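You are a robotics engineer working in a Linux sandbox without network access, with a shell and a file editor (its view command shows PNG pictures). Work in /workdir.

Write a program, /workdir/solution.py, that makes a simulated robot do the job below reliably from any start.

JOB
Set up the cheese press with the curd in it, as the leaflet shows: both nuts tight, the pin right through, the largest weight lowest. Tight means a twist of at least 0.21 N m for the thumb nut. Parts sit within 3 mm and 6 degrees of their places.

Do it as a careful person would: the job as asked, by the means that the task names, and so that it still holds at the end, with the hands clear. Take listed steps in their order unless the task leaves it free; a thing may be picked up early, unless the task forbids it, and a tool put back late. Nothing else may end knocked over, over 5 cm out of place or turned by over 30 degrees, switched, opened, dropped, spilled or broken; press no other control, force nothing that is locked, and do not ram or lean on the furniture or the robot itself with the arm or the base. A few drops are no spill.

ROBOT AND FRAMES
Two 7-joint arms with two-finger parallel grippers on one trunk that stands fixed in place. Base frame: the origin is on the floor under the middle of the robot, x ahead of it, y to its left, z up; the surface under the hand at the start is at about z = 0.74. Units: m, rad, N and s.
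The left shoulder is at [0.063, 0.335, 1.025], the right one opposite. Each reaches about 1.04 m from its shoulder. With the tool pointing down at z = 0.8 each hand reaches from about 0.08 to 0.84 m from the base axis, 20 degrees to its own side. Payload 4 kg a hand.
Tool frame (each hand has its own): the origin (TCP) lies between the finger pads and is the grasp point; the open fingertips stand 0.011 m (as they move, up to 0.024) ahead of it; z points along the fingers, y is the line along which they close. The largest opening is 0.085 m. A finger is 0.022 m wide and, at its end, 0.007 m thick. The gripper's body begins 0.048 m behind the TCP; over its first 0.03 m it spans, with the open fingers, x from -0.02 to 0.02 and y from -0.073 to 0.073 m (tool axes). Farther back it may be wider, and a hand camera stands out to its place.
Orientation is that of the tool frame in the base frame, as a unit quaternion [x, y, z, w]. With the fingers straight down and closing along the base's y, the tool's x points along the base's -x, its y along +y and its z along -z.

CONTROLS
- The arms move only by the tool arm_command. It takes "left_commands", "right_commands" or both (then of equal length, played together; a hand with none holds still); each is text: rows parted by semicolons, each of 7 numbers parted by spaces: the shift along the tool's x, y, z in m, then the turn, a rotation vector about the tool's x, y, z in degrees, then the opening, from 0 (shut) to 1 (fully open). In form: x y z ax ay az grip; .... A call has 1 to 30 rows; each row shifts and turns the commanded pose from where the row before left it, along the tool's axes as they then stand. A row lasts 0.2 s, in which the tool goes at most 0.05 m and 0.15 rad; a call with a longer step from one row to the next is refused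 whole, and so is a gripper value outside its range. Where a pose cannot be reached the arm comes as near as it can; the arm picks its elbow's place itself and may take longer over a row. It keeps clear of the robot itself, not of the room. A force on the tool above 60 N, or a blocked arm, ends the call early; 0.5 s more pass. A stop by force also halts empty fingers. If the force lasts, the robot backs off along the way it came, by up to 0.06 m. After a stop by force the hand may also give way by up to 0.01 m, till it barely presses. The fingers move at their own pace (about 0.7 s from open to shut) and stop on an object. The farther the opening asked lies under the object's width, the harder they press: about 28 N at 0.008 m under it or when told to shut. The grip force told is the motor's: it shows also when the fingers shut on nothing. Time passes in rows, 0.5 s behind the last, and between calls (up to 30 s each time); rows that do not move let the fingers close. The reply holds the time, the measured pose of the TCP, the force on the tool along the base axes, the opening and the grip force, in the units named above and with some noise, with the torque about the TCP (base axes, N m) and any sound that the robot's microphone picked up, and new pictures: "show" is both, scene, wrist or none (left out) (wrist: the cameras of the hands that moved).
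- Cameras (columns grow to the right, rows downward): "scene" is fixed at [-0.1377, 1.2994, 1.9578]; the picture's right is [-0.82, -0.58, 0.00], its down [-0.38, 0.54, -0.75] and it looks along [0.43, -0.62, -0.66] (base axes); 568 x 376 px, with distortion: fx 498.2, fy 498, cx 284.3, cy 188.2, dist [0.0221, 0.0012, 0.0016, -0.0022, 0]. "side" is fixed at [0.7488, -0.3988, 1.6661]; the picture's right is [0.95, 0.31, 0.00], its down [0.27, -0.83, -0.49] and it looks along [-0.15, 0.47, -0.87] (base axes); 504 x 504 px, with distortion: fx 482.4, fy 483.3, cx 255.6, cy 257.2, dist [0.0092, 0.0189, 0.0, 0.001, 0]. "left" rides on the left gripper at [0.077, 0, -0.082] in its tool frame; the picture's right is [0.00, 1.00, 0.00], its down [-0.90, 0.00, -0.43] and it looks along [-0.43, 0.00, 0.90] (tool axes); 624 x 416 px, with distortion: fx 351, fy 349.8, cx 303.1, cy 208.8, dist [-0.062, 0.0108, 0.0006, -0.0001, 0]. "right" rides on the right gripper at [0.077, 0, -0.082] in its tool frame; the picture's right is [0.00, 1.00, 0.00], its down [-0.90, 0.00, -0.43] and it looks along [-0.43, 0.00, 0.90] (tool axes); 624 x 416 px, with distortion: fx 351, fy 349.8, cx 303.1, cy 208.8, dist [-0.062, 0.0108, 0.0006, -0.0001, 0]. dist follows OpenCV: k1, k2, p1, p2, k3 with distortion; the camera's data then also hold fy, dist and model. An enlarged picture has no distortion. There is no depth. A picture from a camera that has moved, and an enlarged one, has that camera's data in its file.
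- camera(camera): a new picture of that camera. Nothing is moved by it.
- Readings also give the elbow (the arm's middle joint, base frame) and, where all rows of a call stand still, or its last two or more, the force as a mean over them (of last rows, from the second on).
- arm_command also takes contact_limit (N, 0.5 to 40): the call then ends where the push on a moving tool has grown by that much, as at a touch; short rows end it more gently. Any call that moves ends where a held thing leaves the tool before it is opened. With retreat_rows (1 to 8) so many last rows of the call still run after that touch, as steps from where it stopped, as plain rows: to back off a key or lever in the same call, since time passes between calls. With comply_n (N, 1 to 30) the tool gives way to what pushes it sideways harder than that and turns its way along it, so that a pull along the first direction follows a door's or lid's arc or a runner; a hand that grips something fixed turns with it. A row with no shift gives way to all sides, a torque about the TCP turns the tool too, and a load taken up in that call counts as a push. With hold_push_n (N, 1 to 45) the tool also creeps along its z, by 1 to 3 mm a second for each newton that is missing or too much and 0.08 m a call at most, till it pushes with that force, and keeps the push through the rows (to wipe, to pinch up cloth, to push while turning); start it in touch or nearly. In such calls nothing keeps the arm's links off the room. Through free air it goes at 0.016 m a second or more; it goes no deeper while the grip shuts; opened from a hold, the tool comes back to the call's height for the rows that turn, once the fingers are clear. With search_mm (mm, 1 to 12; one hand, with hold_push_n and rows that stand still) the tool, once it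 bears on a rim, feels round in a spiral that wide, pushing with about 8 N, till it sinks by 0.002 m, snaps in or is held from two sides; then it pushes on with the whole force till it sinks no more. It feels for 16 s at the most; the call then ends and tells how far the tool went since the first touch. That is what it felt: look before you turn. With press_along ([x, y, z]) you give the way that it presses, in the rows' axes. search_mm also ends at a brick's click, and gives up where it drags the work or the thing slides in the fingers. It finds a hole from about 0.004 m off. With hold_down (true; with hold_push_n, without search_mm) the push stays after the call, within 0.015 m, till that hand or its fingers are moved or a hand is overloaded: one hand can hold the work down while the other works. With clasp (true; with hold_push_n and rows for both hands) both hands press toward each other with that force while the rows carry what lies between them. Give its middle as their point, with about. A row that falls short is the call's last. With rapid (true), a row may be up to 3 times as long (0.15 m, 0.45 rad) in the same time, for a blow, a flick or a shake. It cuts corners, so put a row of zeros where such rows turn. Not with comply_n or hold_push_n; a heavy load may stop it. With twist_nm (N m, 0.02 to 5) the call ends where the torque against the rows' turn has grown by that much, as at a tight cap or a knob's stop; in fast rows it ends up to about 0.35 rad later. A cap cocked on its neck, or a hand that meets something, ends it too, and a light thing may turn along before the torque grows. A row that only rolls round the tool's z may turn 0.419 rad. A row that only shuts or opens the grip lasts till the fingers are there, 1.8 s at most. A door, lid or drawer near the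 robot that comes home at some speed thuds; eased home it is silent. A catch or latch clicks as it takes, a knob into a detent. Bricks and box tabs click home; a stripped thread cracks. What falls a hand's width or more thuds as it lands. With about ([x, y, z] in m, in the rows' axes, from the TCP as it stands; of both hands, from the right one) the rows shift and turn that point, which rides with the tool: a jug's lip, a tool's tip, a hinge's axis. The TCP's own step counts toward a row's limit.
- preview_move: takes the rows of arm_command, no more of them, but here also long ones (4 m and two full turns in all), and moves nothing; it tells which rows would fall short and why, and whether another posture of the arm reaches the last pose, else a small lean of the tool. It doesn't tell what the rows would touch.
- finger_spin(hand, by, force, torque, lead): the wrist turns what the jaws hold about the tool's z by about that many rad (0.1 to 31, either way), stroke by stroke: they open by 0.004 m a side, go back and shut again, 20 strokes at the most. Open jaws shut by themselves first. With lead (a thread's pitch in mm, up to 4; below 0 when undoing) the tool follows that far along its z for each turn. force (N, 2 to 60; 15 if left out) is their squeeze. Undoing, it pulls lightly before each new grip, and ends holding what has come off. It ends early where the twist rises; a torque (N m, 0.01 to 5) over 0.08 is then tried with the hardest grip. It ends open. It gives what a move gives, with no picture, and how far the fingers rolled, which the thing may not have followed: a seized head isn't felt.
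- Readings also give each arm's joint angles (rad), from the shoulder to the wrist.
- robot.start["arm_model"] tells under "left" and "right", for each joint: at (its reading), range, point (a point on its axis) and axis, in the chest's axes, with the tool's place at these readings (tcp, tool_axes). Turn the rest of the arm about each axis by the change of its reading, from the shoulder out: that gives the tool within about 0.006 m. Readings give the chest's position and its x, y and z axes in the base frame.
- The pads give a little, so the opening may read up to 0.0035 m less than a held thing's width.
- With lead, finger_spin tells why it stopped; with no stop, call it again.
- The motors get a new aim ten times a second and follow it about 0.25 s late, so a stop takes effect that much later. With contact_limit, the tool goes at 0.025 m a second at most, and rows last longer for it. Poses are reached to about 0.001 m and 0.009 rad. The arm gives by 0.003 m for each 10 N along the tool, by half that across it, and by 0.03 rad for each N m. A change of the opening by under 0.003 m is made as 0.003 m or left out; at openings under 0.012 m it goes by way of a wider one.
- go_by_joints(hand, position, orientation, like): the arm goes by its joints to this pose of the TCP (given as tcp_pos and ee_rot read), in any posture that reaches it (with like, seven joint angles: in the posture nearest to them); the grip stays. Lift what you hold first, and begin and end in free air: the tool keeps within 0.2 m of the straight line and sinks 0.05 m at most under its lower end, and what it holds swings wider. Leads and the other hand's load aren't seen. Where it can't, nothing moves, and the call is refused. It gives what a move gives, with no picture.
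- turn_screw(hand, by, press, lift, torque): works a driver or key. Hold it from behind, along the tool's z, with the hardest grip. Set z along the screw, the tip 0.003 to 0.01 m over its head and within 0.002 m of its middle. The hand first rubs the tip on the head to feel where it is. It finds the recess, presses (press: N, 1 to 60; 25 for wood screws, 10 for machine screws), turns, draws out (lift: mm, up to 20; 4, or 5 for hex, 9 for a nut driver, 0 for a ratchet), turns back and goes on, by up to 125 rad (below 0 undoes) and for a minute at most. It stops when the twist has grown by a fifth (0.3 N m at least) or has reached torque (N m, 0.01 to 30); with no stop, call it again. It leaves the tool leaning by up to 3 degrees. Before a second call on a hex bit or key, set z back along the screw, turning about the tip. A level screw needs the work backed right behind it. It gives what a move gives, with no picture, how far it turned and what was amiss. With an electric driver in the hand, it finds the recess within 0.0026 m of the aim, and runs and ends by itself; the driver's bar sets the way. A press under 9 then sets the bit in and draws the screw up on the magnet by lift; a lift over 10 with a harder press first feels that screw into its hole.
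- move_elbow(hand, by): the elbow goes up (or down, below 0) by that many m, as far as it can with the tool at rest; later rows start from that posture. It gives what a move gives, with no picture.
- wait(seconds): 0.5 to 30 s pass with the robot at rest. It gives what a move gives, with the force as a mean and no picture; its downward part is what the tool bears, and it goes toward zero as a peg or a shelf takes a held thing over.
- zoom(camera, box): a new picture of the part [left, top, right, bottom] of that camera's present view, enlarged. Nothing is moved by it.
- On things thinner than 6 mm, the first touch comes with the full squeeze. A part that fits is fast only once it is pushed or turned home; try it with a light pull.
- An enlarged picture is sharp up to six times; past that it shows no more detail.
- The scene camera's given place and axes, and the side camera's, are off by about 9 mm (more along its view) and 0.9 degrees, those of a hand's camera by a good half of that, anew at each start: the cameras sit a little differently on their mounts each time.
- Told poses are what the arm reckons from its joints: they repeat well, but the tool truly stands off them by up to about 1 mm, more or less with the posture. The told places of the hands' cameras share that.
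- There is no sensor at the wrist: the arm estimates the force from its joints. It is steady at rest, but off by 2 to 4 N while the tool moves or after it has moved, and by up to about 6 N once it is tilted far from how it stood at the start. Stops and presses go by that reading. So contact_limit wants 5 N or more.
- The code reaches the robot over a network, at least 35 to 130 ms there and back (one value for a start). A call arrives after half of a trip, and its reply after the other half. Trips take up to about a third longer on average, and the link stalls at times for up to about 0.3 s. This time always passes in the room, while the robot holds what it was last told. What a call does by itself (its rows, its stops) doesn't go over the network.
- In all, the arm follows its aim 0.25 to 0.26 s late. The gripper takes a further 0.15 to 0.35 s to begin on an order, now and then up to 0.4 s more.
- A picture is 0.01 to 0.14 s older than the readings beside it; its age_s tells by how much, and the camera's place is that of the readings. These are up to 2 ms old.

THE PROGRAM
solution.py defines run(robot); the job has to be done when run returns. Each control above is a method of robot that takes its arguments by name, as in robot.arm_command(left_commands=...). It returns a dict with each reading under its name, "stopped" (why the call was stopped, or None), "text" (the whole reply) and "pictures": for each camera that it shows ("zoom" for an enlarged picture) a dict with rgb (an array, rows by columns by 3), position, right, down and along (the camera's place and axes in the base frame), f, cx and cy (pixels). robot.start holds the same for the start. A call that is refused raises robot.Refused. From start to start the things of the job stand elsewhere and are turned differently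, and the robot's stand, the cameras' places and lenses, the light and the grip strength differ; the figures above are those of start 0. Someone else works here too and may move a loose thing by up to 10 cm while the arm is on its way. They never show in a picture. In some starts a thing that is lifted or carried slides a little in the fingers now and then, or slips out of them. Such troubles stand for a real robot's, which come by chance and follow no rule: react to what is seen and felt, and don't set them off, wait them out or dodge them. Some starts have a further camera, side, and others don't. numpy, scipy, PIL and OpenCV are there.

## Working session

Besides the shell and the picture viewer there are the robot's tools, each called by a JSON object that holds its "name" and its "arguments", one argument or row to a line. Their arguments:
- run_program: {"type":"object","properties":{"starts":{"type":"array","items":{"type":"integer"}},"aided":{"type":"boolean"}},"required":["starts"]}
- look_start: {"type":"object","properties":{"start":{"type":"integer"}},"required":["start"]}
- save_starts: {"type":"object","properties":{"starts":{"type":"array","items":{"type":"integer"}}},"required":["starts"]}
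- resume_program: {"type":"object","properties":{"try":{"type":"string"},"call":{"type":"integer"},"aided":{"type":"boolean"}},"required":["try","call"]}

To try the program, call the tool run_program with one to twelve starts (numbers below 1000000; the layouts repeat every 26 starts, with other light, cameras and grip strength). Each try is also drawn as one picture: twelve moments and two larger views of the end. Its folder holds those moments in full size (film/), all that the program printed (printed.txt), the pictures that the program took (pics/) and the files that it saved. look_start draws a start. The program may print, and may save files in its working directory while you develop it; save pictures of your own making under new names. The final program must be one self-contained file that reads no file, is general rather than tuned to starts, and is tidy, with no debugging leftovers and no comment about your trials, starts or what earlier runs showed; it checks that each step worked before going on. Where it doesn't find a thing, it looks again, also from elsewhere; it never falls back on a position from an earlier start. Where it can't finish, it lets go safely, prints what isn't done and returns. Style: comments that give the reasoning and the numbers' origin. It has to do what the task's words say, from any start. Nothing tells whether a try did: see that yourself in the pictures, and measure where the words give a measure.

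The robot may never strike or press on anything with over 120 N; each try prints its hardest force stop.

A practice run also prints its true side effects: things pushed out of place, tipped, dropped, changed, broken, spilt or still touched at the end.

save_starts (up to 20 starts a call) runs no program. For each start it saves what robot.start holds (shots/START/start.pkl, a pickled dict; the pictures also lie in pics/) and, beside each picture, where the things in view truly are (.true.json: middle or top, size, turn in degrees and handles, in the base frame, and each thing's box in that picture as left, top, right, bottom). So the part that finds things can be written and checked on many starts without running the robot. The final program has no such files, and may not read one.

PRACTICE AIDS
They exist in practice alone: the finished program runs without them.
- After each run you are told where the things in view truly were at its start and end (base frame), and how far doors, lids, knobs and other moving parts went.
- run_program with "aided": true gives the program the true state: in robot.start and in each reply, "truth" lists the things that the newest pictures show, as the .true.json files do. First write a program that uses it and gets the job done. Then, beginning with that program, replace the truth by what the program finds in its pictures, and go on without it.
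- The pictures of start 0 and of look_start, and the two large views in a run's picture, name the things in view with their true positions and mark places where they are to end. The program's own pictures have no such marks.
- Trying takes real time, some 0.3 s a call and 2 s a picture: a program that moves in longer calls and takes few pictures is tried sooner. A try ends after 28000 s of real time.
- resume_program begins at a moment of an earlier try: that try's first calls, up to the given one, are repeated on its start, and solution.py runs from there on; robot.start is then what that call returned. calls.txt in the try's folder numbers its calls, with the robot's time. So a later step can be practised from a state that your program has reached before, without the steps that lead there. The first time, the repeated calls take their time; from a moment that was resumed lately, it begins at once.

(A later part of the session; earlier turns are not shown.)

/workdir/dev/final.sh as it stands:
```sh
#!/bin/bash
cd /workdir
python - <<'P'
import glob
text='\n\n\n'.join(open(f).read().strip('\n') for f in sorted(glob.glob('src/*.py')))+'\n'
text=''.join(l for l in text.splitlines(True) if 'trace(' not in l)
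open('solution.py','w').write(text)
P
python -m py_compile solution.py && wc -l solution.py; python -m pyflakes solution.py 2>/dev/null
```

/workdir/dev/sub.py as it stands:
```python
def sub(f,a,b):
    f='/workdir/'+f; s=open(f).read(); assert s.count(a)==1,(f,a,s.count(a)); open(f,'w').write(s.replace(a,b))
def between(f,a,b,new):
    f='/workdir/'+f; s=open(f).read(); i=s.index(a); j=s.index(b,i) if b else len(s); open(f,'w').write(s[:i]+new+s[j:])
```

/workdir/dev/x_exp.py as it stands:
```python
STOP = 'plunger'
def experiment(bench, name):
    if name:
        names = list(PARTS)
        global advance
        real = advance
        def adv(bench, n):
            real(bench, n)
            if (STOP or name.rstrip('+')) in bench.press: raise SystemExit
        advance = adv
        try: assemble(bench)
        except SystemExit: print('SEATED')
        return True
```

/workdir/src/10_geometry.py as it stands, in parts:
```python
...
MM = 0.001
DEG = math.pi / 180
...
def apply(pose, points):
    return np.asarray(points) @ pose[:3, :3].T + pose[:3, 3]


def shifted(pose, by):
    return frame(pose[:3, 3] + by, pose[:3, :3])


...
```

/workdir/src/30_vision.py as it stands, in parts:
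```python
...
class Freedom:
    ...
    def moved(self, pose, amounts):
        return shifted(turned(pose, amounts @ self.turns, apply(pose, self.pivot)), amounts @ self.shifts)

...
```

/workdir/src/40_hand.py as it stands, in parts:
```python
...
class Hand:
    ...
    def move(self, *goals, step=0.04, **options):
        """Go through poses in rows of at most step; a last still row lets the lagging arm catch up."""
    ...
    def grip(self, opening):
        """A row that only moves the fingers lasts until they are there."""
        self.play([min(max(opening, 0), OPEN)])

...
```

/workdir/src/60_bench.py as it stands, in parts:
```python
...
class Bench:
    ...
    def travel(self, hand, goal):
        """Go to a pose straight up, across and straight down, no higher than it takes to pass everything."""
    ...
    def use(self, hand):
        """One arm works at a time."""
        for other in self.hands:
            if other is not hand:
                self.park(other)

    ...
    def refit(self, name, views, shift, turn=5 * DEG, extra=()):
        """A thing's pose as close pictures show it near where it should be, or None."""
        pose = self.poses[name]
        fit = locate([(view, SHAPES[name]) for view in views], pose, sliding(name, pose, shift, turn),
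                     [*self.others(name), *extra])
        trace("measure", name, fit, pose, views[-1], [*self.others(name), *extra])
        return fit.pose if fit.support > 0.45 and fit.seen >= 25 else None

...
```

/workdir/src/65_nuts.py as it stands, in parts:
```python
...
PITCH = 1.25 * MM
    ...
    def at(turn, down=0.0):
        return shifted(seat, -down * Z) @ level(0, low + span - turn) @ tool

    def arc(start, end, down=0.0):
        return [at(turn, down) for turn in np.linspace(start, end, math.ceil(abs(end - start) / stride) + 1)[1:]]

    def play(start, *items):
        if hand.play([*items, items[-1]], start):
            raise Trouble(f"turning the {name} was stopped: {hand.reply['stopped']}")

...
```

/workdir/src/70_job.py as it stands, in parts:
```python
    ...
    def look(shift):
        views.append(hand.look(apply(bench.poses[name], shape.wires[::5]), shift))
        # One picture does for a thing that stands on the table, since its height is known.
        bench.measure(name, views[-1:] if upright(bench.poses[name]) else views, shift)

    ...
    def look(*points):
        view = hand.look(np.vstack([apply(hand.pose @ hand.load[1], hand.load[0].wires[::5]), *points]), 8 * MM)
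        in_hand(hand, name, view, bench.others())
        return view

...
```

```bash
cd /workdir; grep "nut\|base" runs/042*/trace.txt | grep -v "held\|survey" | cut -c1-230
```

```text
#320 plan first nut: left direct cost 0.6 lean 8 take [463.2 29.9 -51.8] put [685.1 75.3 -46.5]
#324 measure first nut: 0.90 318 [-1.0 0.2 0.0] [0.0 0.0 0.0] z 0.0 tilt 0.0
#326 measure first nut: 0.91 331 [-0.1 0.2 0.0] [0.0 0.0 0.0] z 0.0 tilt 0.0
#327 at first nut: t 730 off [0.2 0.1 0.3] [0.1 -0.2 0.2] F [-0.8 -0.3 0.3] w 39.2 sq 0 
#328 shut first nut: t 732 off [0.3 0.1 0.6] [-0.4 -0.1 0.1] F [-0.6 -0.6 0.2] w 27.2 sq 38 
#331 measure base: 0.84 195 [0.6 -0.3 0.0] [0.0 0.0 0.2] z 0.0 tilt 0.0
#338 over first nut: t 745 off [-0.6 -0.7 -0.3] [0.1 0.3 -0.2] F [0.4 -0.2 -1.2] w 27.2 sq 38 
#339 in first nut: t 747 off [-0.0 -0.2 1.5] [-0.0 -0.3 0.3] F [-1.0 -2.9 2.1] w 27.2 sq 38  1.5
#340 true first nut: t 747 off [-0.1 -0.2 7.6] [0.1 -0.4 0.3] F [-1.0 -2.9 2.1] w 27.2 sq 38 
#341 text first nut: left lean 23 span 45
#389 measure first nut: 0.85 308 [6.0 4.5 0.0] [0.0 0.0 0.0] z 129.0 tilt 0.0
#394 text first nut: 0.18/26.0/8 0.30/26.0/7 0.17/26.0/6 0.14/26.0/7 sq 38 twist 0.07 slips 0
#397 measure first nut: 0.83 303 [2.2 2.1 0.0] [0.0 0.0 0.0] z 129.0 tilt 0.0
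#402 text first nut: 0.28/26.0/10 0.01/26.0/10 0.16/26.0/11 0.11/26.0/9 sq 38 twist 0.15 slips 0
#405 measure first nut: 0.88 303 [2.7 1.9 0.0] [0.0 0.0 0.0] z 129.0 tilt 0.0
#410 text first nut: -0.05/25.6/10 0.09/25.6/8 0.12/26.0/8 0.18/26.0/9 sq 38 twist 0.18 slips 0
#413 measure first nut: 0.87 305 [3.1 1.7 0.0] [0.0 0.0 0.0] z 129.0 tilt 0.0
#418 text first nut: 0.00/26.0/9 -0.01/25.6/10 0.00/25.6/7 0.08/25.6/7 sq 38 twist 0.25 slips 0
#421 measure first nut: 0.90 303 [2.2 1.9 0.0] [0.0 0.0 0.0] z 129.0 tilt 0.0
#426 text first nut: 0.10/26.0/10 0.18/26.0/10 0.41/26.0/10 0.74/26.4/9 sq 37 twist 0.49 slips 0
#429 measure first nut: 0.88 303 [2.7 1.6 0.0] [0.0 0.0 0.0] z 129.0 tilt 0.0
#434 text first nut: 0.54/27.6/8 0.37/28.1/6 0.23/26.8/6 0.59/26.0/6 sq 37 twist 0.57 slips 1
#437 measure first nut: 0.90 304 [2.6 1.7 0.0] [0.0 0.0 0.0] z 129.0 tilt 0.0
#439 text first nut: 0.44/27.6/7 sq 38 twist 0.56 slips 2
#442 measure base: 0.70 97 [1.8 1.7 0.0] [0.0 0.0 -1.1] z 0.0 tilt 0.0
#442 measure first nut: 0.93 306 [2.9 1.6 0.0] [0.0 0.0 0.0] z 129.0 tilt 0.0
#442 text first nut: off seat [-0.2 -0.5  0. ]
#448 measure base: 0.73 1935 [1.8 1.7 0.0] [0.0 0.0 -1.0] z 0.0 tilt 0.0
#448 plan second nut: left direct cost 0.5 lean 8 take [646.0 53.6 4.8] put [683.2 72.5 7.0]
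#451 measure second nut: 0.85 317 [-0.2 -0.7 0.0] [0.0 0.0 0.0] z 0.0 tilt 0.0
#453 measure second nut: 0.87 331 [-0.2 0.0 0.0] [0.0 0.0 0.0] z 0.0 tilt 0.0
#454 at second nut: t 1079 off [0.3 0.4 -0.1] [0.3 0.2 -0.4] F [0.8 -1.3 0.7] w 39.6 sq 0 
#455 shut second nut: t 1080 off [0.2 0.4 0.1] [0.3 -0.3 -0.3] F [-0.5 -0.3 0.6] w 26.8 sq 38 
#458 measure base: 0.84 222 [-0.1 0.3 0.0] [0.0 0.0 0.0] z 0.0 tilt 0.0
#465 over second nut: t 1094 off [-0.5 -0.1 -0.4] [-0.0 0.2 0.1] F [0.2 -0.1 0.5] w 26.8 sq 37 
#466 in second nut: t 1096 off [0.2 -0.2 1.5] [-0.1 0.1 0.1] F [-0.2 -0.5 3.1] w 26.0 sq 36  1.5
#467 true second nut: t 1096 off [-0.6 0.2 7.5] [-0.2 -0.2 0.1] F [-0.2 -0.5 3.1] w 26.0 sq 36 
#468 text second nut: left lean 15 span 120
#504 measure second nut: 0.87 309 [-1.1 -0.9 0.0] [0.0 0.0 0.0] z 129.0 tilt 0.0
#515 text second nut: 0.12/26.0/10 0.14/26.0/10 0.19/26.0/10 0.23/26.0/10 0.24/26.0/9 0.23/26.0/10 0.19/26.0/10 0.08/26.0/9 0.23/26.0/11 0.26/26.0/9 sq 36 twist 0.08 slips 0
#518 measure second nut: 0.88 306 [-0.3 -1.1 0.0] [0.0 0.0 0.0] z 129.0 tilt 0.0
#529 text second nut: -0.04/27.6/11 0.04/27.6/9 0.14/27.6/9 0.17/27.6/9 0.21/27.6/9 0.15/27.6/9 0.29/27.6/9 0.34/27.6/10 0.28/27.6/10 0.31/27.6/9 sq 38 twist 0.18 slips 0
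#532 measure second nut: 0.93 304 [0.2 -1.0 0.0] [0.0 0.0 0.0] z 129.0 tilt 0.0
#542 text second nut: 0.18/27.6/8 0.40/26.0/8 0.45/26.0/7 0.69/26.4/6 0.77/27.6/6 0.40/27.6/6 0.19/26.4/7 0.94/26.0/6 0.69/27.6/7 sq 38 twist 0.67 slips 2
#545 measure base: 0.76 100 [0.3 -0.4 0.0] [0.0 0.0 -0.3] z 0.0 tilt 0.0
#545 measure second nut: 0.87 309 [-0.2 -0.6 0.0] [0.0 0.0 0.0] z 129.0 tilt 0.0
#545 text second nut: off seat [ 0.3 -0.2  0. ]
#551 measure base: 0.80 1939 [0.3 -1.0 0.0] [0.0 0.0 -0.1] z 0.0 tilt 0.0
```

```bash
cd /workdir; python - <<'E'
exec(open('dev/sub.py').read())
f='src/65_nuts.py'
between(f,'    bench.use(hand)\n','        if abs(hand.width - hold.width) > 4','''    def crept(height):
        """How far the nut is seen to have moved. An arm that pushes down also presses sideways, and the base creeps."""
        bench.poses[name] = expected = shifted(seat, height * Z)
        seen = bench.refit(name, [hand.look(apply(expected, hold.spots), 25 * MM)], 7 * MM)
        return 0 * X if seen is None else (seen - expected)[:3, 3]

    def take(aside, down):
        """Shut on the nut where it is, push, and draw it back to where it was."""
        return [shifted(at(0), aside), shut, shifted(at(0, down), aside), at(0, down)]

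    bench.use(hand)
    hand.hold = hold
    hand.grip(hold.opening)
    bench.travel(hand, at(0, -25 * MM))
    hand.move(at(0), step=8 * MM)
    lead = PITCH * span / (2 * math.pi)
    for stroke in range(int(free / lead)):
        aside = crept(free - stroke * lead) if stroke % 5 == 4 else 0 * X
        play(None, *take(aside, light), *arc(0, span, light), hold.opening, at(span), *arc(span, 0))
    # The head has eight flats, so the jaws widen by 2 mm every 45 degrees once it stands fast.
    turns = np.linspace(0, span, round(span / (12 * DEG)) + 1)
    slips, twists, tight = 0, [], False
    for _ in range(int(8 * math.pi / span)):
        play(None, *take(crept(0), firm))
''')
E
sed -n '/^def screw_down/,$p' src/65_nuts.py; echo 'def experiment(bench, name): pass' > dev/x_exp.py; dev/b; uptime
```

```text
def screw_down(bench, name, free):
    """Turn a nut down in strokes until the pads are forced over its corners; free is how far it surely runs freely.

    That takes about 0.013 N m for each newton of the grip, which has 20 N at least.
    """
    hand, tool, low, span = strokes(bench, name)
    hold, seat = PARTS[name].holds[0], bench.seat(name)
    trace("text", name, hand.side, 'lean %.0f span %.0f' % (math.acos(-tool[2, 2]) / DEG, span / DEG))
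    # A row that only rolls the tool may turn three times as far as any other.
    stride = 0.41 if tool[2, 2] < -0.9999 else 0.14
    # A light push makes the thread catch. The firm one, about 10 N, keeps the loose base from turning along.
    shut, light, firm = hold.width - 12 * MM, 2.4 * MM, 8 * MM

    def at(turn, down=0.0):
        return shifted(seat, -down * Z) @ level(0, low + span - turn) @ tool

    def arc(start, end, down=0.0):
        return [at(turn, down) for turn in np.linspace(start, end, math.ceil(abs(end - start) / stride) + 1)[1:]]

    def play(start, *items):
        if hand.play([*items, items[-1]], start):
            raise Trouble(f"turning the {name} was stopped: {hand.reply['stopped']}")

    def crept(height):
        """How far the nut is seen to have moved. An arm that pushes down also presses sideways, and the base creeps."""
        bench.poses[name] = expected = shifted(seat, height * Z)
        seen = bench.refit(name, [hand.look(apply(expected, hold.spots), 25 * MM)], 7 * MM)
        return 0 * X if seen is None else (seen - expected)[:3, 3]

    def take(aside, down):
        """Shut on the nut where it is, push, and draw it back to where it was."""
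        return [shifted(at(0), aside), shut, shifted(at(0, down), aside), at(0, down)]

    bench.use(hand)
    hand.hold = hold
    hand.grip(hold.opening)
    bench.travel(hand, at(0, -25 * MM))
    hand.move(at(0), step=8 * MM)
    lead = PITCH * span / (2 * math.pi)
    for stroke in range(int(free / lead)):
        aside = crept(free - stroke * lead) if stroke % 5 == 4 else 0 * X
        play(None, *take(aside, light), *arc(0, span, light), hold.opening, at(span), *arc(span, 0))
    # The head has eight flats, so the jaws widen by 2 mm every 45 degrees once it stands fast.
    turns = np.linspace(0, span, round(span / (12 * DEG)) + 1)
    slips, twists, tight = 0, [], False
    for _ in range(int(8 * math.pi / span)):
        play(None, *take(crept(0), firm))
        if abs(hand.width - hold.width) > 4 * MM:
            raise Trouble(f"the {name} is not on its stud")
        widths = [hand.width]
        o = []  # trace(
        for before, turn in zip(turns, turns[1:]):
            play(at(before, firm), *arc(before, turn, firm))
            o.append(f'{hand.torque[2]:.2f}/{hand.width / MM:.1f}/{hand.force[2]:.0f}')  # trace(
            twists.append(hand.torque[2])
            widths.append(hand.width)
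            if hand.width - min(widths) > 0.6 * MM:  # two steps of the reading
                slips, widths = slips + 1, [hand.width]
            # The torque reading has an offset and scatters by 0.05 N m; the low readings tell the offset.
            twist = np.mean(sorted(twists)[-2:]) - np.percentile(twists, 30)
            tight = slips >= 2 and twist > TIGHT
            if tight:
                break
        trace("text", name, *o, f'sq {hand.squeeze:.0f} twist {twist:.2f} slips {slips}')
        play(at(turn, firm), at(turn, light), hold.opening, at(turn))
        if tight:
            return hand
        play(at(turn), *arc(turn, 0))
    raise Trouble(f"the {name} does not get tight")
1948 solution.py
 14:34:20 up 1 day, 1 min,  0 users,  load average: 0.04, 0.03, 0.00
```

{"name": "run_program", "arguments": {
  "starts": [34,39,20,26]
}}

```text
start 34: the program ran to its end; ended at 1223 s after 569 calls; force stops 0; side effects: none; picture: runs/043_start34/film.png
truly, at the start (base frame, m): cheese press base middle [0.743, 0.112, 0.812], turned -90.0 degrees; whey dish middle [0.615, 0.372, 0.749], turned -8.0 degrees; cheese mould middle [0.647, 0.513, 0.769], turned 146.0 degrees; round of curd middle [0.761, 0.37, 0.766], turned -79.0 degrees; wooden follower middle [0.792, 0.555, 0.754], turned 158.0 degrees; head rail middle [0.48, -0.021, 0.772], turned 93.0 degrees; press plunger middle [0.467, -0.169, 0.771], turned -73.0 degrees; press arm middle [0.627, 0.128, 0.769], turned -97.0 degrees; pivot pin middle [0.621, -0.168, 0.747], turned 127.0 degrees; large iron weight middle [0.758, -0.327, 0.746], turned -115.0 degrees; middle iron weight middle [0.604, -0.102, 0.746], turned 10.0 degrees; small iron weight middle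 [0.633, -0.322, 0.746], turned -180.0 degrees; thumb nut middle [0.509, 0.406, 0.747], turned 24.0 degrees; thumb nut middle [0.55, -0.198, 0.747], turned -90.0 degrees; curd saucer middle [0.761, 0.37, 0.747], turned -79.0 degrees; pin holder middle [0.752, -0.16, 0.753], turned -90.0 degrees
truly, at the end (base frame, m): cheese press base middle [0.743, 0.115, 0.812], turned -92.0 degrees; whey dish middle [0.744, 0.136, 0.764], turned -34.0 degrees; cheese mould middle [0.744, 0.135, 0.788], turned 113.0 degrees; round of curd middle [0.745, 0.135, 0.785], turned -95.0 degrees; wooden follower middle [0.745, 0.135, 0.82], turned 84.0 degrees; head rail middle [0.745, 0.162, 0.887], turned -92.0 degrees; press plunger middle [0.744, 0.135, 0.864], turned -44.0 degrees; press arm middle [0.744, 0.114, 0.924], turned -91.0 degrees; pivot pin middle [0.743, 0.251, 0.909], turned -91.0 degrees; large iron weight middle [0.741, -0.017, 0.91], turned -89.0 degrees; middle iron weight middle [0.742, -0.017, 0.923], turned 13.0 degrees; small iron weight middle [0.742, -0.017, 0.935], turned -150.0 degrees; thumb nut middle [0.746, 0.199, 0.876], turned 4.0 degrees; thumb nut middle [0.742, 0.071, 0.876], turned -75.0 degrees
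[29] the dish is not where it was; looking again
[170] the first nut stuck 8 mm short of its seat
[295] the left hand lost what it held; looking again
[569] DONE

start 39: the program ran to its end; ended at 1175 s after 523 calls; force stops 0; side effects: none; picture: runs/043_start39/film.png
truly, at the start (base frame, m): cheese press base middle [0.744, 0.115, 0.812], turned -89.0 degrees; whey dish middle [0.688, 0.369, 0.749], turned -70.0 degrees; cheese mould middle [0.681, 0.533, 0.769], turned 125.0 degrees; round of curd middle [0.833, 0.384, 0.766], turned -84.0 degrees; wooden follower middle [0.581, 0.485, 0.754], turned 88.0 degrees; head rail middle [0.543, 0.189, 0.772], turned 80.0 degrees; press plunger middle [0.696, -0.186, 0.771], turned -12.0 degrees; press arm middle [0.623, 0.112, 0.769], turned -92.0 degrees; pivot pin middle [0.892, -0.189, 0.747], turned 154.0 degrees; large iron weight middle [0.747, -0.402, 0.746], turned -133.0 degrees; middle iron weight middle [0.72, -0.105, 0.746], turned 15.0 degrees; small iron weight middle [0.721, -0.278, 0.746], turned -168.0 degrees; thumb nut middle [0.588, 0.372, 0.747], turned 146.0 degrees; thumb nut middle [0.525, -0.079, 0.747], turned -89.0 degrees; curd saucer middle [0.833, 0.384, 0.747], turned -84.0 degrees
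truly, at the end (base frame, m): cheese press base middle [0.745, 0.117, 0.812], turned -91.0 degrees; whey dish middle [0.745, 0.137, 0.764], turned -87.0 degrees; cheese mould middle [0.744, 0.136, 0.788], turned 94.0 degrees; round of curd middle [0.742, 0.135, 0.785], turned -139.0 degrees; wooden follower middle [0.744, 0.136, 0.82], turned 57.0 degrees; head rail middle [0.746, 0.164, 0.887], turned -90.0 degrees; press plunger middle [0.746, 0.137, 0.864], turned 17.0 degrees; press arm middle [0.745, 0.116, 0.924], turned -90.0 degrees; pivot pin middle [0.742, 0.253, 0.909], turned -90.0 degrees; large iron weight middle [0.745, -0.013, 0.91], turned -103.0 degrees; middle iron weight middle [0.744, -0.015, 0.923], turned 15.0 degrees; small iron weight middle [0.744, -0.015, 0.935], turned -155.0 degrees; thumb nut middle [0.747, 0.201, 0.876], turned 113.0 degrees; thumb nut middle [0.745, 0.073, 0.876], turned -83.0 degrees
[130] the first nut is not where it was; looking again
[523] DONE

start 20: the program ran to its end; ended at 2654 s after 980 calls; force stops 0; side effects: none; picture: runs/043_start20/film.png
truly, at the start (base frame, m): cheese press base middle [0.738, 0.076, 0.812], turned -85.0 degrees; whey dish middle [0.517, 0.484, 0.749], turned -53.0 degrees; cheese mould middle [0.654, 0.524, 0.769], turned -15.0 degrees; round of curd middle [0.752, 0.342, 0.766], turned -89.0 degrees; wooden follower middle [0.648, 0.364, 0.754], turned -176.0 degrees; head rail middle [0.5, 0.024, 0.772], turned 77.0 degrees; press plunger middle [0.658, -0.212, 0.771], turned 153.0 degrees; press arm middle [0.605, 0.05, 0.769], turned -92.0 degrees; pivot pin middle [0.733, -0.247, 0.747], turned -129.0 degrees; large iron weight middle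 [0.662, -0.325, 0.746], turned 170.0 degrees; middle iron weight middle [0.61, -0.147, 0.746], turned 99.0 degrees; small iron weight middle [0.569, -0.251, 0.746], turned -81.0 degrees; thumb nut middle [0.568, 0.325, 0.747], turned 7.0 degrees; thumb nut middle [0.527, -0.156, 0.747], turned -42.0 degrees; pin holder middle [0.764, -0.19, 0.753], turned -72.0 degrees
truly, at the end (base frame, m): cheese press base middle [0.72, 0.07, 0.812], turned -91.0 degrees; whey dish middle [0.72, 0.09, 0.764], turned -113.0 degrees; cheese mould middle [0.719, 0.089, 0.788], turned -63.0 degrees; round of curd middle [0.718, 0.088, 0.785], turned -112.0 degrees; wooden follower middle [0.718, 0.089, 0.82], turned 154.0 degrees; head rail middle [0.721, 0.117, 0.887], turned -91.0 degrees; press plunger middle [0.721, 0.09, 0.865], turned 167.0 degrees; press arm middle [0.72, 0.069, 0.924], turned -91.0 degrees; pivot pin middle [0.694, 0.206, 0.905], turned -87.0 degrees; large iron weight middle [0.662, -0.325, 0.746], turned 170.0 degrees; middle iron weight middle [0.61, -0.147, 0.746], turned 99.0 degrees; small iron weight middle [0.569, -0.251, 0.746], turned -81.0 degrees; thumb nut middle [0.722, 0.154, 0.876], turned -31.0 degrees; thumb nut middle [0.719, 0.026, 0.876], turned -57.0 degrees; curd saucer middle [0.752, 0.342, 0.747], turned -89.0 degrees; leaflet middle [0.958, 0.194, 0.873], turned -89.0 degrees
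[140] the first nut stuck 8 mm short of its seat
[206] the first nut is not on its stud; looking again
[350] turning the first nut was stopped: stopped in row 3 (right hand): the held thing left the tool; the commanded pose is now the measured one; looking again
[406] the base is not where it was; looking again
[605] the pin is not where it was; looking again
[650] the pin stands 3 mm off its seat; looking again
[710] the pin is nowhere to be seen; looking again
[776] the pin is nowhere to be seen; looking again
[800] neither hand can get at the pin; looking again
[866] the pin is nowhere to be seen; looking again
[902] the pin is not where it was; looking again
[974] the pin is nowhere to be seen; looking again
[980] GAVE UP the pin could not be put in

start 26: the program ran to its end; ended at 1058 s after 505 calls; force stops 0; side effects: none; picture: runs/043_start26/film.png
truly, at the start (base frame, m): cheese press base middle [0.744, 0.165, 0.812], turned -66.0 degrees; whey dish middle [0.649, 0.447, 0.749], turned -90.0 degrees; cheese mould middle [0.679, 0.602, 0.769], turned 83.0 degrees; round of curd middle [0.816, 0.409, 0.766], turned -92.0 degrees; wooden follower middle [0.58, 0.574, 0.754], turned 35.0 degrees; head rail middle [0.497, 0.272, 0.772], turned -107.0 degrees; press plunger middle [0.592, -0.152, 0.771], turned -126.0 degrees; press arm middle [0.58, 0.147, 0.769], turned -90.0 degrees; pivot pin middle [0.816, -0.18, 0.747], turned -108.0 degrees; large iron weight middle [0.76, -0.238, 0.746], turned -77.0 degrees; middle iron weight middle [0.594, -0.055, 0.746], turned -12.0 degrees; small iron weight middle [0.668, -0.176, 0.746], turned 118.0 degrees; thumb nut middle [0.488, 0.416, 0.747], turned -79.0 degrees;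 thumb nut middle [0.466, -0.102, 0.747], turned 82.0 degrees; curd saucer middle [0.816, 0.409, 0.747], turned -92.0 degrees
truly, at the end (base frame, m): cheese press base middle [0.744, 0.165, 0.812], turned -67.0 degrees; whey dish middle [0.736, 0.183, 0.764], turned -113.0 degrees; cheese mould middle [0.736, 0.183, 0.788], turned 46.0 degrees; round of curd middle [0.737, 0.183, 0.785], turned -129.0 degrees; wooden follower middle [0.736, 0.183, 0.82], turned -3.0 degrees; head rail middle [0.726, 0.208, 0.887], turned -67.0 degrees; press plunger middle [0.736, 0.184, 0.864], turned -88.0 degrees; press arm middle [0.744, 0.164, 0.924], turned -67.0 degrees; pivot pin middle [0.686, 0.289, 0.909], turned 113.0 degrees; large iron weight middle [0.794, 0.044, 0.91], turned -53.0 degrees; middle iron weight middle [0.794, 0.043, 0.923], turned -1.0 degrees; small iron weight middle [0.794, 0.044, 0.935], turned 143.0 degrees; thumb nut middle [0.711, 0.243, 0.876], turned -122.0 degrees; thumb nut middle [0.761, 0.125, 0.876], turned 91.0 degrees
[505] DONE
```

```bash
cd /workdir; dev/final.sh
```

```text
1834 solution.py
```

```bash
cd /workdir; grep -v "survey" runs/043_start20/trace.txt | uniq | sed -n '/plan first nut/,/plan second nut/p' | cut -c1-200 | head -90
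```

```text
#124 plan first nut: left direct cost 1.0 lean 8 take [491.2 34.9 63.9] put [693.1 78.5 58.4]
#127 measure first nut: 0.89 317 [-0.5 -0.7 0.0] [0.0 0.0 0.0] z 0.0 tilt 0.0
#129 measure first nut: 0.93 328 [-0.2 -0.2 0.0] [0.0 0.0 0.0] z 0.0 tilt 0.0
#131 at first nut: t 235 off [-0.6 0.1 -0.8] [-0.2 0.3 -0.0] F [0.0 1.1 1.4] w 39.6 sq 0 
#132 shut first nut: t 236 off [-0.6 0.0 -0.9] [-0.2 0.3 -0.0] F [-0.1 1.3 1.7] w 26.0 sq 26 
#135 held first nut: 0.84 251 [0.5 -0.1 -0.8] [0.0 0.2 -0.0] z 202.0 tilt 0.5
#135 measure base: 0.83 191 [-0.2 -0.6 0.0] [0.0 0.0 -0.1] z 0.0 tilt 0.0
#137 held first nut: 0.92 251 [-0.1 0.0 0.2] [0.0 0.3 -0.0] z 156.0 tilt 0.3
#138 over first nut: t 246 off [0.4 0.1 0.4] [0.1 0.2 -0.5] F [0.5 0.3 0.0] w 26.0 sq 26 
#139 in first nut: t 248 off [-0.4 -0.1 8.1] [-0.1 -0.2 0.1] F [-0.1 0.7 0.6] w 26.0 sq 26 stopped in row 7 ( 8.1
#140 held first nut: 0.92 244 [-0.0 0.0 0.1] [0.0 -0.1 -0.0] z 143.1 tilt 0.2
#140 true first nut: t 248 off [-0.4 -0.1 14.1] [-0.1 -0.1 0.1] F [-0.1 0.7 0.6] w 26.0 sq 26 stopped in row 7 (
the first nut stuck 8 mm short of its seat
#143 held first nut: 0.84 251 [0.2 -0.0 -0.4] [-0.0 0.0 0.0] z 202.6 tilt 0.1
#143 measure base: 0.83 190 [-0.1 0.4 0.0] [0.0 0.0 0.0] z 0.0 tilt 0.0
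#145 held first nut: 0.92 251 [-0.1 0.0 0.3] [0.0 0.0 -0.0] z 156.7 tilt 0.0
#146 over first nut: t 255 off [-0.1 0.0 -0.3] [0.0 -0.1 0.1] F [0.8 0.3 0.0] w 26.0 sq 27 
#147 in first nut: t 257 off [-0.4 -0.1 1.8] [0.0 -0.1 0.1] F [-2.4 0.5 2.6] w 26.0 sq 27  1.8
#148 held first nut: 0.93 244 [-0.1 0.1 0.1] [-0.0 0.4 0.0] z 136.7 tilt 0.4
#148 true first nut: t 257 off [-0.5 0.1 7.7] [-0.4 -0.3 0.1] F [-2.4 0.5 2.6] w 26.0 sq 27 
#149 text first nut: left lean 38 span 45
#157 measure first nut: 0.88 247 [1.5 0.4 0.0] [0.0 0.0 0.0] z 135.4 tilt 0.0
#163 measure first nut: 0.89 247 [2.8 2.0 0.0] [0.0 0.0 0.0] z 134.6 tilt 0.0
#169 measure first nut: 0.85 253 [3.7 3.9 0.0] [0.0 0.0 0.0] z 133.8 tilt 0.0
#175 measure first nut: 0.86 275 [6.6 7.0 0.0] [0.0 0.0 0.0] z 133.0 tilt 0.0
#181 measure first nut: 0.31 269 [7.1 6.9 0.0] [0.0 0.0 0.0] z 132.2 tilt 0.0
#187 measure first nut: 0.21 264 [-5.4 -1.0 0.0] [0.0 0.0 0.0] z 131.5 tilt 0.0
#193 measure first nut: 0.20 221 [-6.8 5.1 0.0] [0.0 0.0 0.0] z 130.7 tilt 0.0
#199 measure first nut: 0.26 268 [-1.6 -0.3 0.0] [0.0 0.0 0.0] z 129.9 tilt 0.0
#205 measure first nut: 0.22 213 [-6.5 5.2 0.0] [0.0 0.0 0.0] z 129.0 tilt 0.0
the first nut is not on its stud; looking again
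#214 measure base: 0.62 2099 [12.8 15.5 0.0] [0.0 0.0 -4.5] z 0.0 tilt 0.0
#226 measure first nut: 0.67 967 [0.1 1.5 3.6] [-0.2 -0.9 -0.0] z 132.6 tilt 0.9
#226 measure base: 0.82 917 [-0.3 0.5 0.0] [0.0 0.0 0.1] z 0.0 tilt 0.0
#226 text first nut: right lean 45 span 60
#235 measure first nut: 0.74 291 [-1.3 -2.6 0.0] [0.0 0.0 0.0] z 130.7 tilt 0.0
#241 measure first nut: 0.72 289 [-2.0 -3.9 0.0] [0.0 0.0 0.0] z 129.7 tilt 0.0
#245 measure first nut: 0.75 297 [2.8 1.6 0.0] [0.0 0.0 0.0] z 129.0 tilt 0.0
#251 text first nut: 0.48/26.4/7 0.59/26.4/9 0.60/26.0/7 0.56/26.0/6 0.58/26.0/7 sq 27 twist 0.03 slips 0
#254 measure first nut: 0.73 296 [2.7 1.9 0.0] [0.0 0.0 0.0] z 129.0 tilt 0.0
#260 text first nut: 0.49/26.4/8 0.38/26.0/7 0.60/26.0/7 0.51/26.0/6 0.72/26.0/7 sq 27 twist 0.16 slips 0
#263 measure first nut: 0.76 298 [3.1 2.3 0.0] [0.0 0.0 0.0] z 129.0 tilt 0.0
#269 text first nut: 0.60/26.0/8 0.62/26.0/7 0.67/26.0/7 0.63/26.0/6 0.51/26.0/6 sq 27 twist 0.18 slips 0
#272 measure first nut: 0.74 297 [2.3 2.4 0.0] [0.0 0.0 0.0] z 129.0 tilt 0.0
#278 text first nut: 0.61/26.0/7 0.57/26.0/7 0.66/26.0/6 0.58/26.0/7 0.49/26.0/7 sq 26 twist 0.15 slips 0
#281 measure first nut: 0.80 296 [1.4 2.0 0.0] [0.0 0.0 0.0] z 129.0 tilt 0.0
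#287 text first nut: 0.54/26.4/6 0.67/26.0/7 0.55/26.0/5 0.66/26.0/6 0.54/26.0/5 sq 27 twist 0.15 slips 0
#290 measure first nut: 0.77 297 [2.2 2.8 0.0] [0.0 0.0 0.0] z 129.0 tilt 0.0
#296 text first nut: 0.53/26.4/8 0.55/26.0/7 0.55/26.0/7 0.60/26.0/7 0.63/26.0/7 sq 26 twist 0.15 slips 0
#299 measure first nut: 0.82 298 [3.5 3.5 0.0] [0.0 0.0 0.0] z 129.0 tilt 0.0
#305 text first nut: 0.42/26.0/7 0.72/26.0/6 0.73/26.0/6 0.54/26.0/5 0.72/26.0/4 sq 27 twist 0.18 slips 0
#308 measure first nut: 0.81 298 [2.5 3.4 0.0] [0.0 0.0 0.0] z 129.0 tilt 0.0
#314 text first nut: 0.60/26.0/7 0.71/26.0/6 0.48/26.0/6 0.53/26.0/5 0.52/26.0/6 sq 26 twist 0.18 slips 0
#317 measure first nut: 0.85 300 [3.1 3.7 0.0] [0.0 0.0 0.0] z 129.0 tilt 0.0
#323 text first nut: 0.54/26.0/4 0.76/26.0/6 0.70/26.0/5 0.68/26.0/5 0.76/26.0/6 sq 27 twist 0.22 slips 0
#326 measure first nut: 0.86 298 [2.0 3.5 0.0] [0.0 0.0 0.0] z 129.0 tilt 0.0
#332 text first nut: 0.65/26.0/8 0.55/26.0/6 0.66/26.0/6 0.63/26.0/5 0.62/26.0/6 sq 27 twist 0.21 slips 0
#335 measure first nut: 0.86 299 [2.6 3.6 0.0] [0.0 0.0 0.0] z 129.0 tilt 0.0
#341 text first nut: 0.57/26.0/6 0.71/26.0/6 0.67/26.0/7 0.55/26.0/5 0.63/26.0/5 sq 27 twist 0.21 slips 0
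#344 measure first nut: 0.85 300 [2.5 4.0 0.0] [0.0 0.0 0.0] z 129.0 tilt 0.0
turning the first nut was stopped: stopped in row 3 (right hand): the held thing left the tool; the commanded pose is now the measured one; looking again
#354 joints : left [0.6 0.8 0.2 0.9 0.1 1.2 -0.5] [0.1 0.0 0.2 -0.0 0.1 0.0 0.0] 6.0
#366 measure first nut: 0.38 147 [3.3 -30.8 -2.2] [-0.4 -23.4 -2.8] z 6.8 tilt 80.1
#372 measure first nut: 0.34 562 [-40.2 1.7 2.5] [-65.7 67.8 69.4] z 9.1 tilt 86.9
#396 measure first nut: 0.62 883 [1.8 0.2 0.4] [-0.1 0.2 -0.0] z 129.4 tilt 0.2
#396 plan first nut: left direct cost 4.8 lean 30 take [661.7 64.8 -70.1] put [652.2 63.8 -71.3]
#399 measure first nut: 0.92 290 [-0.1 -0.1 0.0] [0.0 0.0 0.0] z 129.4 tilt 0.2
#401 measure first nut: 0.93 268 [0.0 0.1 0.0] [0.0 0.0 0.0] z 129.4 tilt 0.2
#402 at first nut: t 894 off [-0.2 -0.2 -0.4] [-0.2 -0.1 -0.2] F [0.7 -0.8 0.8] w 39.6 sq 0 
#403 shut first nut: t 896 off [-0.2 -0.2 -0.4] [-0.2 -0.0 0.3] F [0.4 -0.5 0.8] w 26.0 sq 26 
#406 held first nut: 0.73 271 [-4.0 0.2 6.0] [0.0 1.0 -0.0] z 173.0 tilt 1.1
#406 measure base: 0.05 216 [-2.5 1.6 0.0] [0.0 0.0 1.1] z 0.0 tilt 0.0
the base is not where it was; looking again
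#416 measure base: 0.17 2114 [11.3 -3.5 0.0] [0.0 0.0 2.9] z 0.0 tilt 0.0
#428 measure first nut: 0.63 967 [-0.4 -0.1 1.1] [-1.0 3.3 0.0] z 130.1 tilt 3.4
#428 measure base: 0.80 966 [0.2 -0.4 0.0] [0.0 0.0 -0.0] z 0.0 tilt 0.0
#428 text first nut: left lean 0 span 60
#432 measure first nut: 0.90 279 [-0.7 1.1 0.0] [0.0 0.0 0.0] z 129.0 tilt 0.0
#438 text first nut: -0.08/27.6/7 -0.25/26.4/6 0.37/26.0/6 0.35/27.2/6 0.10/28.1/8 sq 27 twist 0.40 slips 2
#441 measure base: 0.70 109 [1.1 0.8 0.0] [0.0 0.0 -0.2] z 0.0 tilt 0.0
#441 measure first nut: 0.92 311 [1.1 1.3 0.0] [0.0 0.0 0.0] z 129.0 tilt 0.0
#441 text first nut: off seat [-0.5 -0.2  0. ]
#447 measure base: 0.84 1973 [1.0 0.5 0.0] [0.0 0.0 -0.4] z 0.0 tilt 0.0
#447 plan second nut: left direct cost 1.3 lean 15 take [602.7 40.9 32.9] put [670.2 64.5 35.0]
```

```bash
cd /workdir; grep -v "survey" runs/043_start20/trace.txt | uniq | sed -n '/plan arm/,$p' | cut -c1-200 | head -70
```

```text
#575 plan arm: left direct cost 2.4 lean 15 take [568.4 46.7 -100.5] put [677.7 77.5 -103.2]
#579 measure arm: 0.93 542 [-0.3 -0.3 0.0] [0.0 0.0 -0.0] z 0.0 tilt 0.0
#581 measure arm: 0.92 543 [-0.1 -0.4 0.0] [0.0 0.0 -0.1] z 0.0 tilt 0.0
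#582 at arm: t 1289 off [0.3 0.3 -0.6] [0.0 -0.1 0.3] F [-0.8 -1.4 0.8] w 27.6 sq 0 
#583 shut arm: t 1291 off [0.3 0.2 -0.4] [0.1 -0.1 -0.0] F [-0.5 -1.4 0.6] w 12.0 sq 26 
#586 held arm: 0.92 139 [-0.5 0.0 -2.4] [-0.0 -1.1 -0.0] z 231.9 tilt 1.0
#586 measure rail: 0.81 348 [0.6 0.3 0.0] [0.0 0.0 0.1] z 115.0 tilt 0.0
#588 held arm: 0.86 139 [-0.0 0.0 -0.3] [0.0 -0.1 0.0] z 192.0 tilt 0.2
#589 over arm: t 1300 off [0.1 -0.4 -0.4] [-0.2 -0.1 0.1] F [0.5 -2.0 -0.7] w 12.0 sq 27 
#590 in arm: t 1305 off [0.1 -0.0 1.2] [-0.4 0.1 -0.3] F [0.2 -0.7 2.3] w 12.0 sq 27  1.2
#591 held arm: 0.75 143 [-0.1 -0.1 -0.5] [0.0 -0.3 0.0] z 155.7 tilt 0.6
#591 true arm: t 1305 off [0.2 -3.0 0.4] [-0.6 0.1 -0.3] F [0.2 -0.7 2.3] w 12.0 sq 27 
#594 measure rail: 0.78 309 [-0.2 0.2 0.0] [0.0 0.0 0.0] z 115.0 tilt 0.0
#594 measure arm: 0.92 419 [0.3 2.3 0.0] [0.0 0.0 0.3] z 156.0 tilt 0.0
#594 text arm: off seat [0.9 0.  0. ]
#601 measure pin: 0.65 1010 [-0.6 0.2 -0.0] [-0.8 -1.0 1.6] z 7.8 tilt 88.5
#601 plan pin: left direct cost 5.0 lean 30 take [686.9 35.0 -2.9] put [495.0 26.5 -20.9]
#605 measure pin: 0.00 360 [0.0 0.0 -0.0] [-0.1 0.1 -0.0] z 7.8 tilt 88.5
the pin is not where it was; looking again
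#611 measure base: 0.78 1593 [-0.2 0.2 0.0] [0.0 0.0 -0.1] z 0.0 tilt 0.0
#624 measure pin: 0.57 1008 [-0.3 -0.9 0.7] [-0.1 0.3 -2.1] z 8.3 tilt 89.2
#630 measure pin: 0.67 1008 [0.1 -0.1 -0.4] [-0.1 -0.3 0.2] z 7.9 tilt 88.9
#630 plan pin: left direct cost 1.9 lean 15 take [691.9 54.6 -6.4] put [573.8 50.8 -17.8]
#634 measure pin: 0.83 357 [-0.1 -0.8 -0.7] [-0.1 -0.1 -0.2] z 7.2 tilt 88.8
#636 measure pin: 0.75 714 [0.1 0.2 0.2] [0.5 0.7 0.1] z 7.6 tilt 89.6
#637 at pin: t 1439 off [0.2 -0.2 0.8] [-0.2 -0.3 -0.0] F [1.3 -0.7 0.2] w 28.1 sq 0 
#638 shut pin: t 1440 off [0.1 -0.3 1.0] [-0.2 -0.3 -0.0] F [1.2 -0.8 0.2] w 14.9 sq 27 
#641 held pin: 0.84 291 [-0.3 -0.1 0.5] [0.0 1.0 -0.0] z 233.4 tilt 89.4
#641 measure rail: 0.81 308 [-0.1 -0.9 0.0] [0.0 0.0 -0.0] z 115.0 tilt 0.0
#643 held pin: 0.85 291 [-0.1 0.0 0.1] [-0.0 -0.1 0.0] z 167.0 tilt 89.9
#645 over pin: t 1452 off [-0.2 -0.4 0.4] [0.0 -0.1 0.2] F [-0.7 -1.4 0.3] w 14.9 sq 27 
#646 in pin: t 1456 off [-0.7 1.0 0.1] [-0.1 0.4 -0.1] F [-1.9 3.6 -0.2] w 14.9 sq 27  0.6
#647 held pin: 0.62 124 [0.6 -0.0 -1.1] [0.0 0.7 -0.0] z 169.0 tilt 89.6
#647 true pin: t 1456 off [0.4 1.1 0.9] [-0.0 -0.4 -0.1] F [-1.9 3.6 -0.2] w 14.9 sq 27 
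#650 measure rail: 0.28 196 [0.1 2.9 0.0] [0.0 0.0 -1.9] z 115.0 tilt 0.0
#650 measure pin: 0.53 188 [1.2 2.6 1.9] [1.0 -15.4 -1.1] z 167.3 tilt 74.6
#650 text pin: off seat [-2.8  1.7 -0.7]
the pin stands 3 mm off its seat; looking again
#656 measure base: 0.59 1803 [13.9 3.2 0.0] [0.0 0.0 -4.8] z 0.0 tilt 0.0
#668 measure pin: 0.42 72 [-19.3 -31.8 -155.8] [-10.1 -0.0 177.5] z 9.9 tilt 87.8
#674 measure pin: 0.36 278 [41.2 8.8 14.3] [-0.3 1.5 176.4] z 10.3 tilt 84.5
#680 measure pin: 0.34 77 [34.4 62.9 -14.1] [-0.4 -8.4 5.0] z -1.0 tilt 91.3
#704 measure pin: 0.42 76 [-20.2 -6.1 -165.1] [13.6 0.5 -179.4] z 6.9 tilt 92.6
#710 measure pin: 0.00 0 [22.3 -94.9 -14.8] [-5.4 1.5 63.9] z 7.4 tilt 90.0
the pin is nowhere to be seen; looking again
#716 measure base: 0.78 1585 [0.2 0.0 0.0] [0.0 0.0 0.1] z 0.0 tilt 0.0
#728 measure pin: 0.21 24 [7.7 0.1 3.5] [-0.6 -3.5 2.5] z 9.4 tilt 99.2
#734 measure pin: 0.25 687 [-15.8 -1.2 -129.7] [11.2 -0.6 -178.7] z 35.9 tilt 89.1
#737 joints : left [0.2 0.6 -0.3 2.1 1.6 0.3 -1.9] [-0.2 0.0 -0.3 -0.0 1.6 0.1 -1.5] 0.3
#740 measure pin: 0.39 272 [41.5 15.2 1.9] [-2.4 0.2 -2.5] z 0.9 tilt 90.1
#746 measure pin: 0.19 53 [5.2 0.9 -4.5] [0.6 -0.3 -0.9] z 13.6 tilt 61.2
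#770 measure pin: 0.31 77 [21.0 21.9 14.3] [-10.5 8.3 105.4] z 16.8 tilt 93.6
#773 joints : left [0.2 0.6 -0.4 2.0 1.5 0.5 -1.9] [-0.3 0.0 -0.4 -0.0 1.5 0.2 -1.3] 0.4
#776 measure pin: 0.29 258 [53.3 20.6 -14.3] [-9.0 -0.1 -1.5] z -12.8 tilt 93.1
the pin is nowhere to be seen; looking again
#782 measure base: 0.82 1586 [0.1 -0.0 0.0] [0.0 0.0 -0.0] z 0.0 tilt 0.0
#794 measure pin: 0.50 109 [5.8 87.0 1.0] [23.4 -0.4 -177.6] z 3.3 tilt 80.9
#797 joints : left [-0.2 0.7 -0.6 1.9 1.5 0.5 -1.5] [-0.4 0.1 -0.6 -0.0 1.5 0.3 -1.3] 0.7
#800 measure pin: 0.46 111 [-0.3 -5.3 -0.2] [0.0 1.0 0.2] z 3.3 tilt 82.0
neither hand can get at the pin; looking again
#806 measure base: 0.75 1583 [0.4 0.2 0.0] [0.0 0.0 0.1] z 0.0 tilt 0.0
#815 joints : left [0.1 0.6 -0.6 2.1 1.5 0.6 -1.9] [-0.4 0.1 -0.6 -0.0 1.5 0.3 -1.4] 0.5
#818 measure pin: 0.40 414 [47.1 -28.0 -3.2] [3.0 -0.1 1.4] z -4.6 tilt 83.6
#821 joints : left [-0.1 0.6 -0.6 2.1 1.6 0.5 -1.9] [-0.5 0.1 -0.6 -0.0 1.6 0.4 -1.5] 1.1
#824 measure pin: 0.39 250 [41.5 11.7 4.2] [-6.2 0.1 -3.3] z 3.5 tilt 93.3
#830 measure pin: 0.43 162 [-15.6 -3.6 -150.5] [-3.9 0.4 179.6] z 14.3 tilt 84.7
#831 joints : left [-1.1 0.7 -1.4 1.3 0.8 1.4 -0.2] [-0.7 0.4 -1.4 -0.0 0.8 0.2 -0.6] 0.7
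#854 measure pin: 0.25 676 [-80.5 -77.3 -161.9] [-5.3 -5.0 -86.4] z 2.6 tilt 74.0
#857 joints : left [-0.2 0.7 -0.8 1.9 1.5 0.6 -1.6] [-0.5 0.2 -0.8 -0.0 1.5 0.4 -1.3] 1.3
#860 measure pin: 0.41 188 [-12.4 -5.8 -2.3] [3.4 3.2 -82.5] z 1.7 tilt 88.4
```

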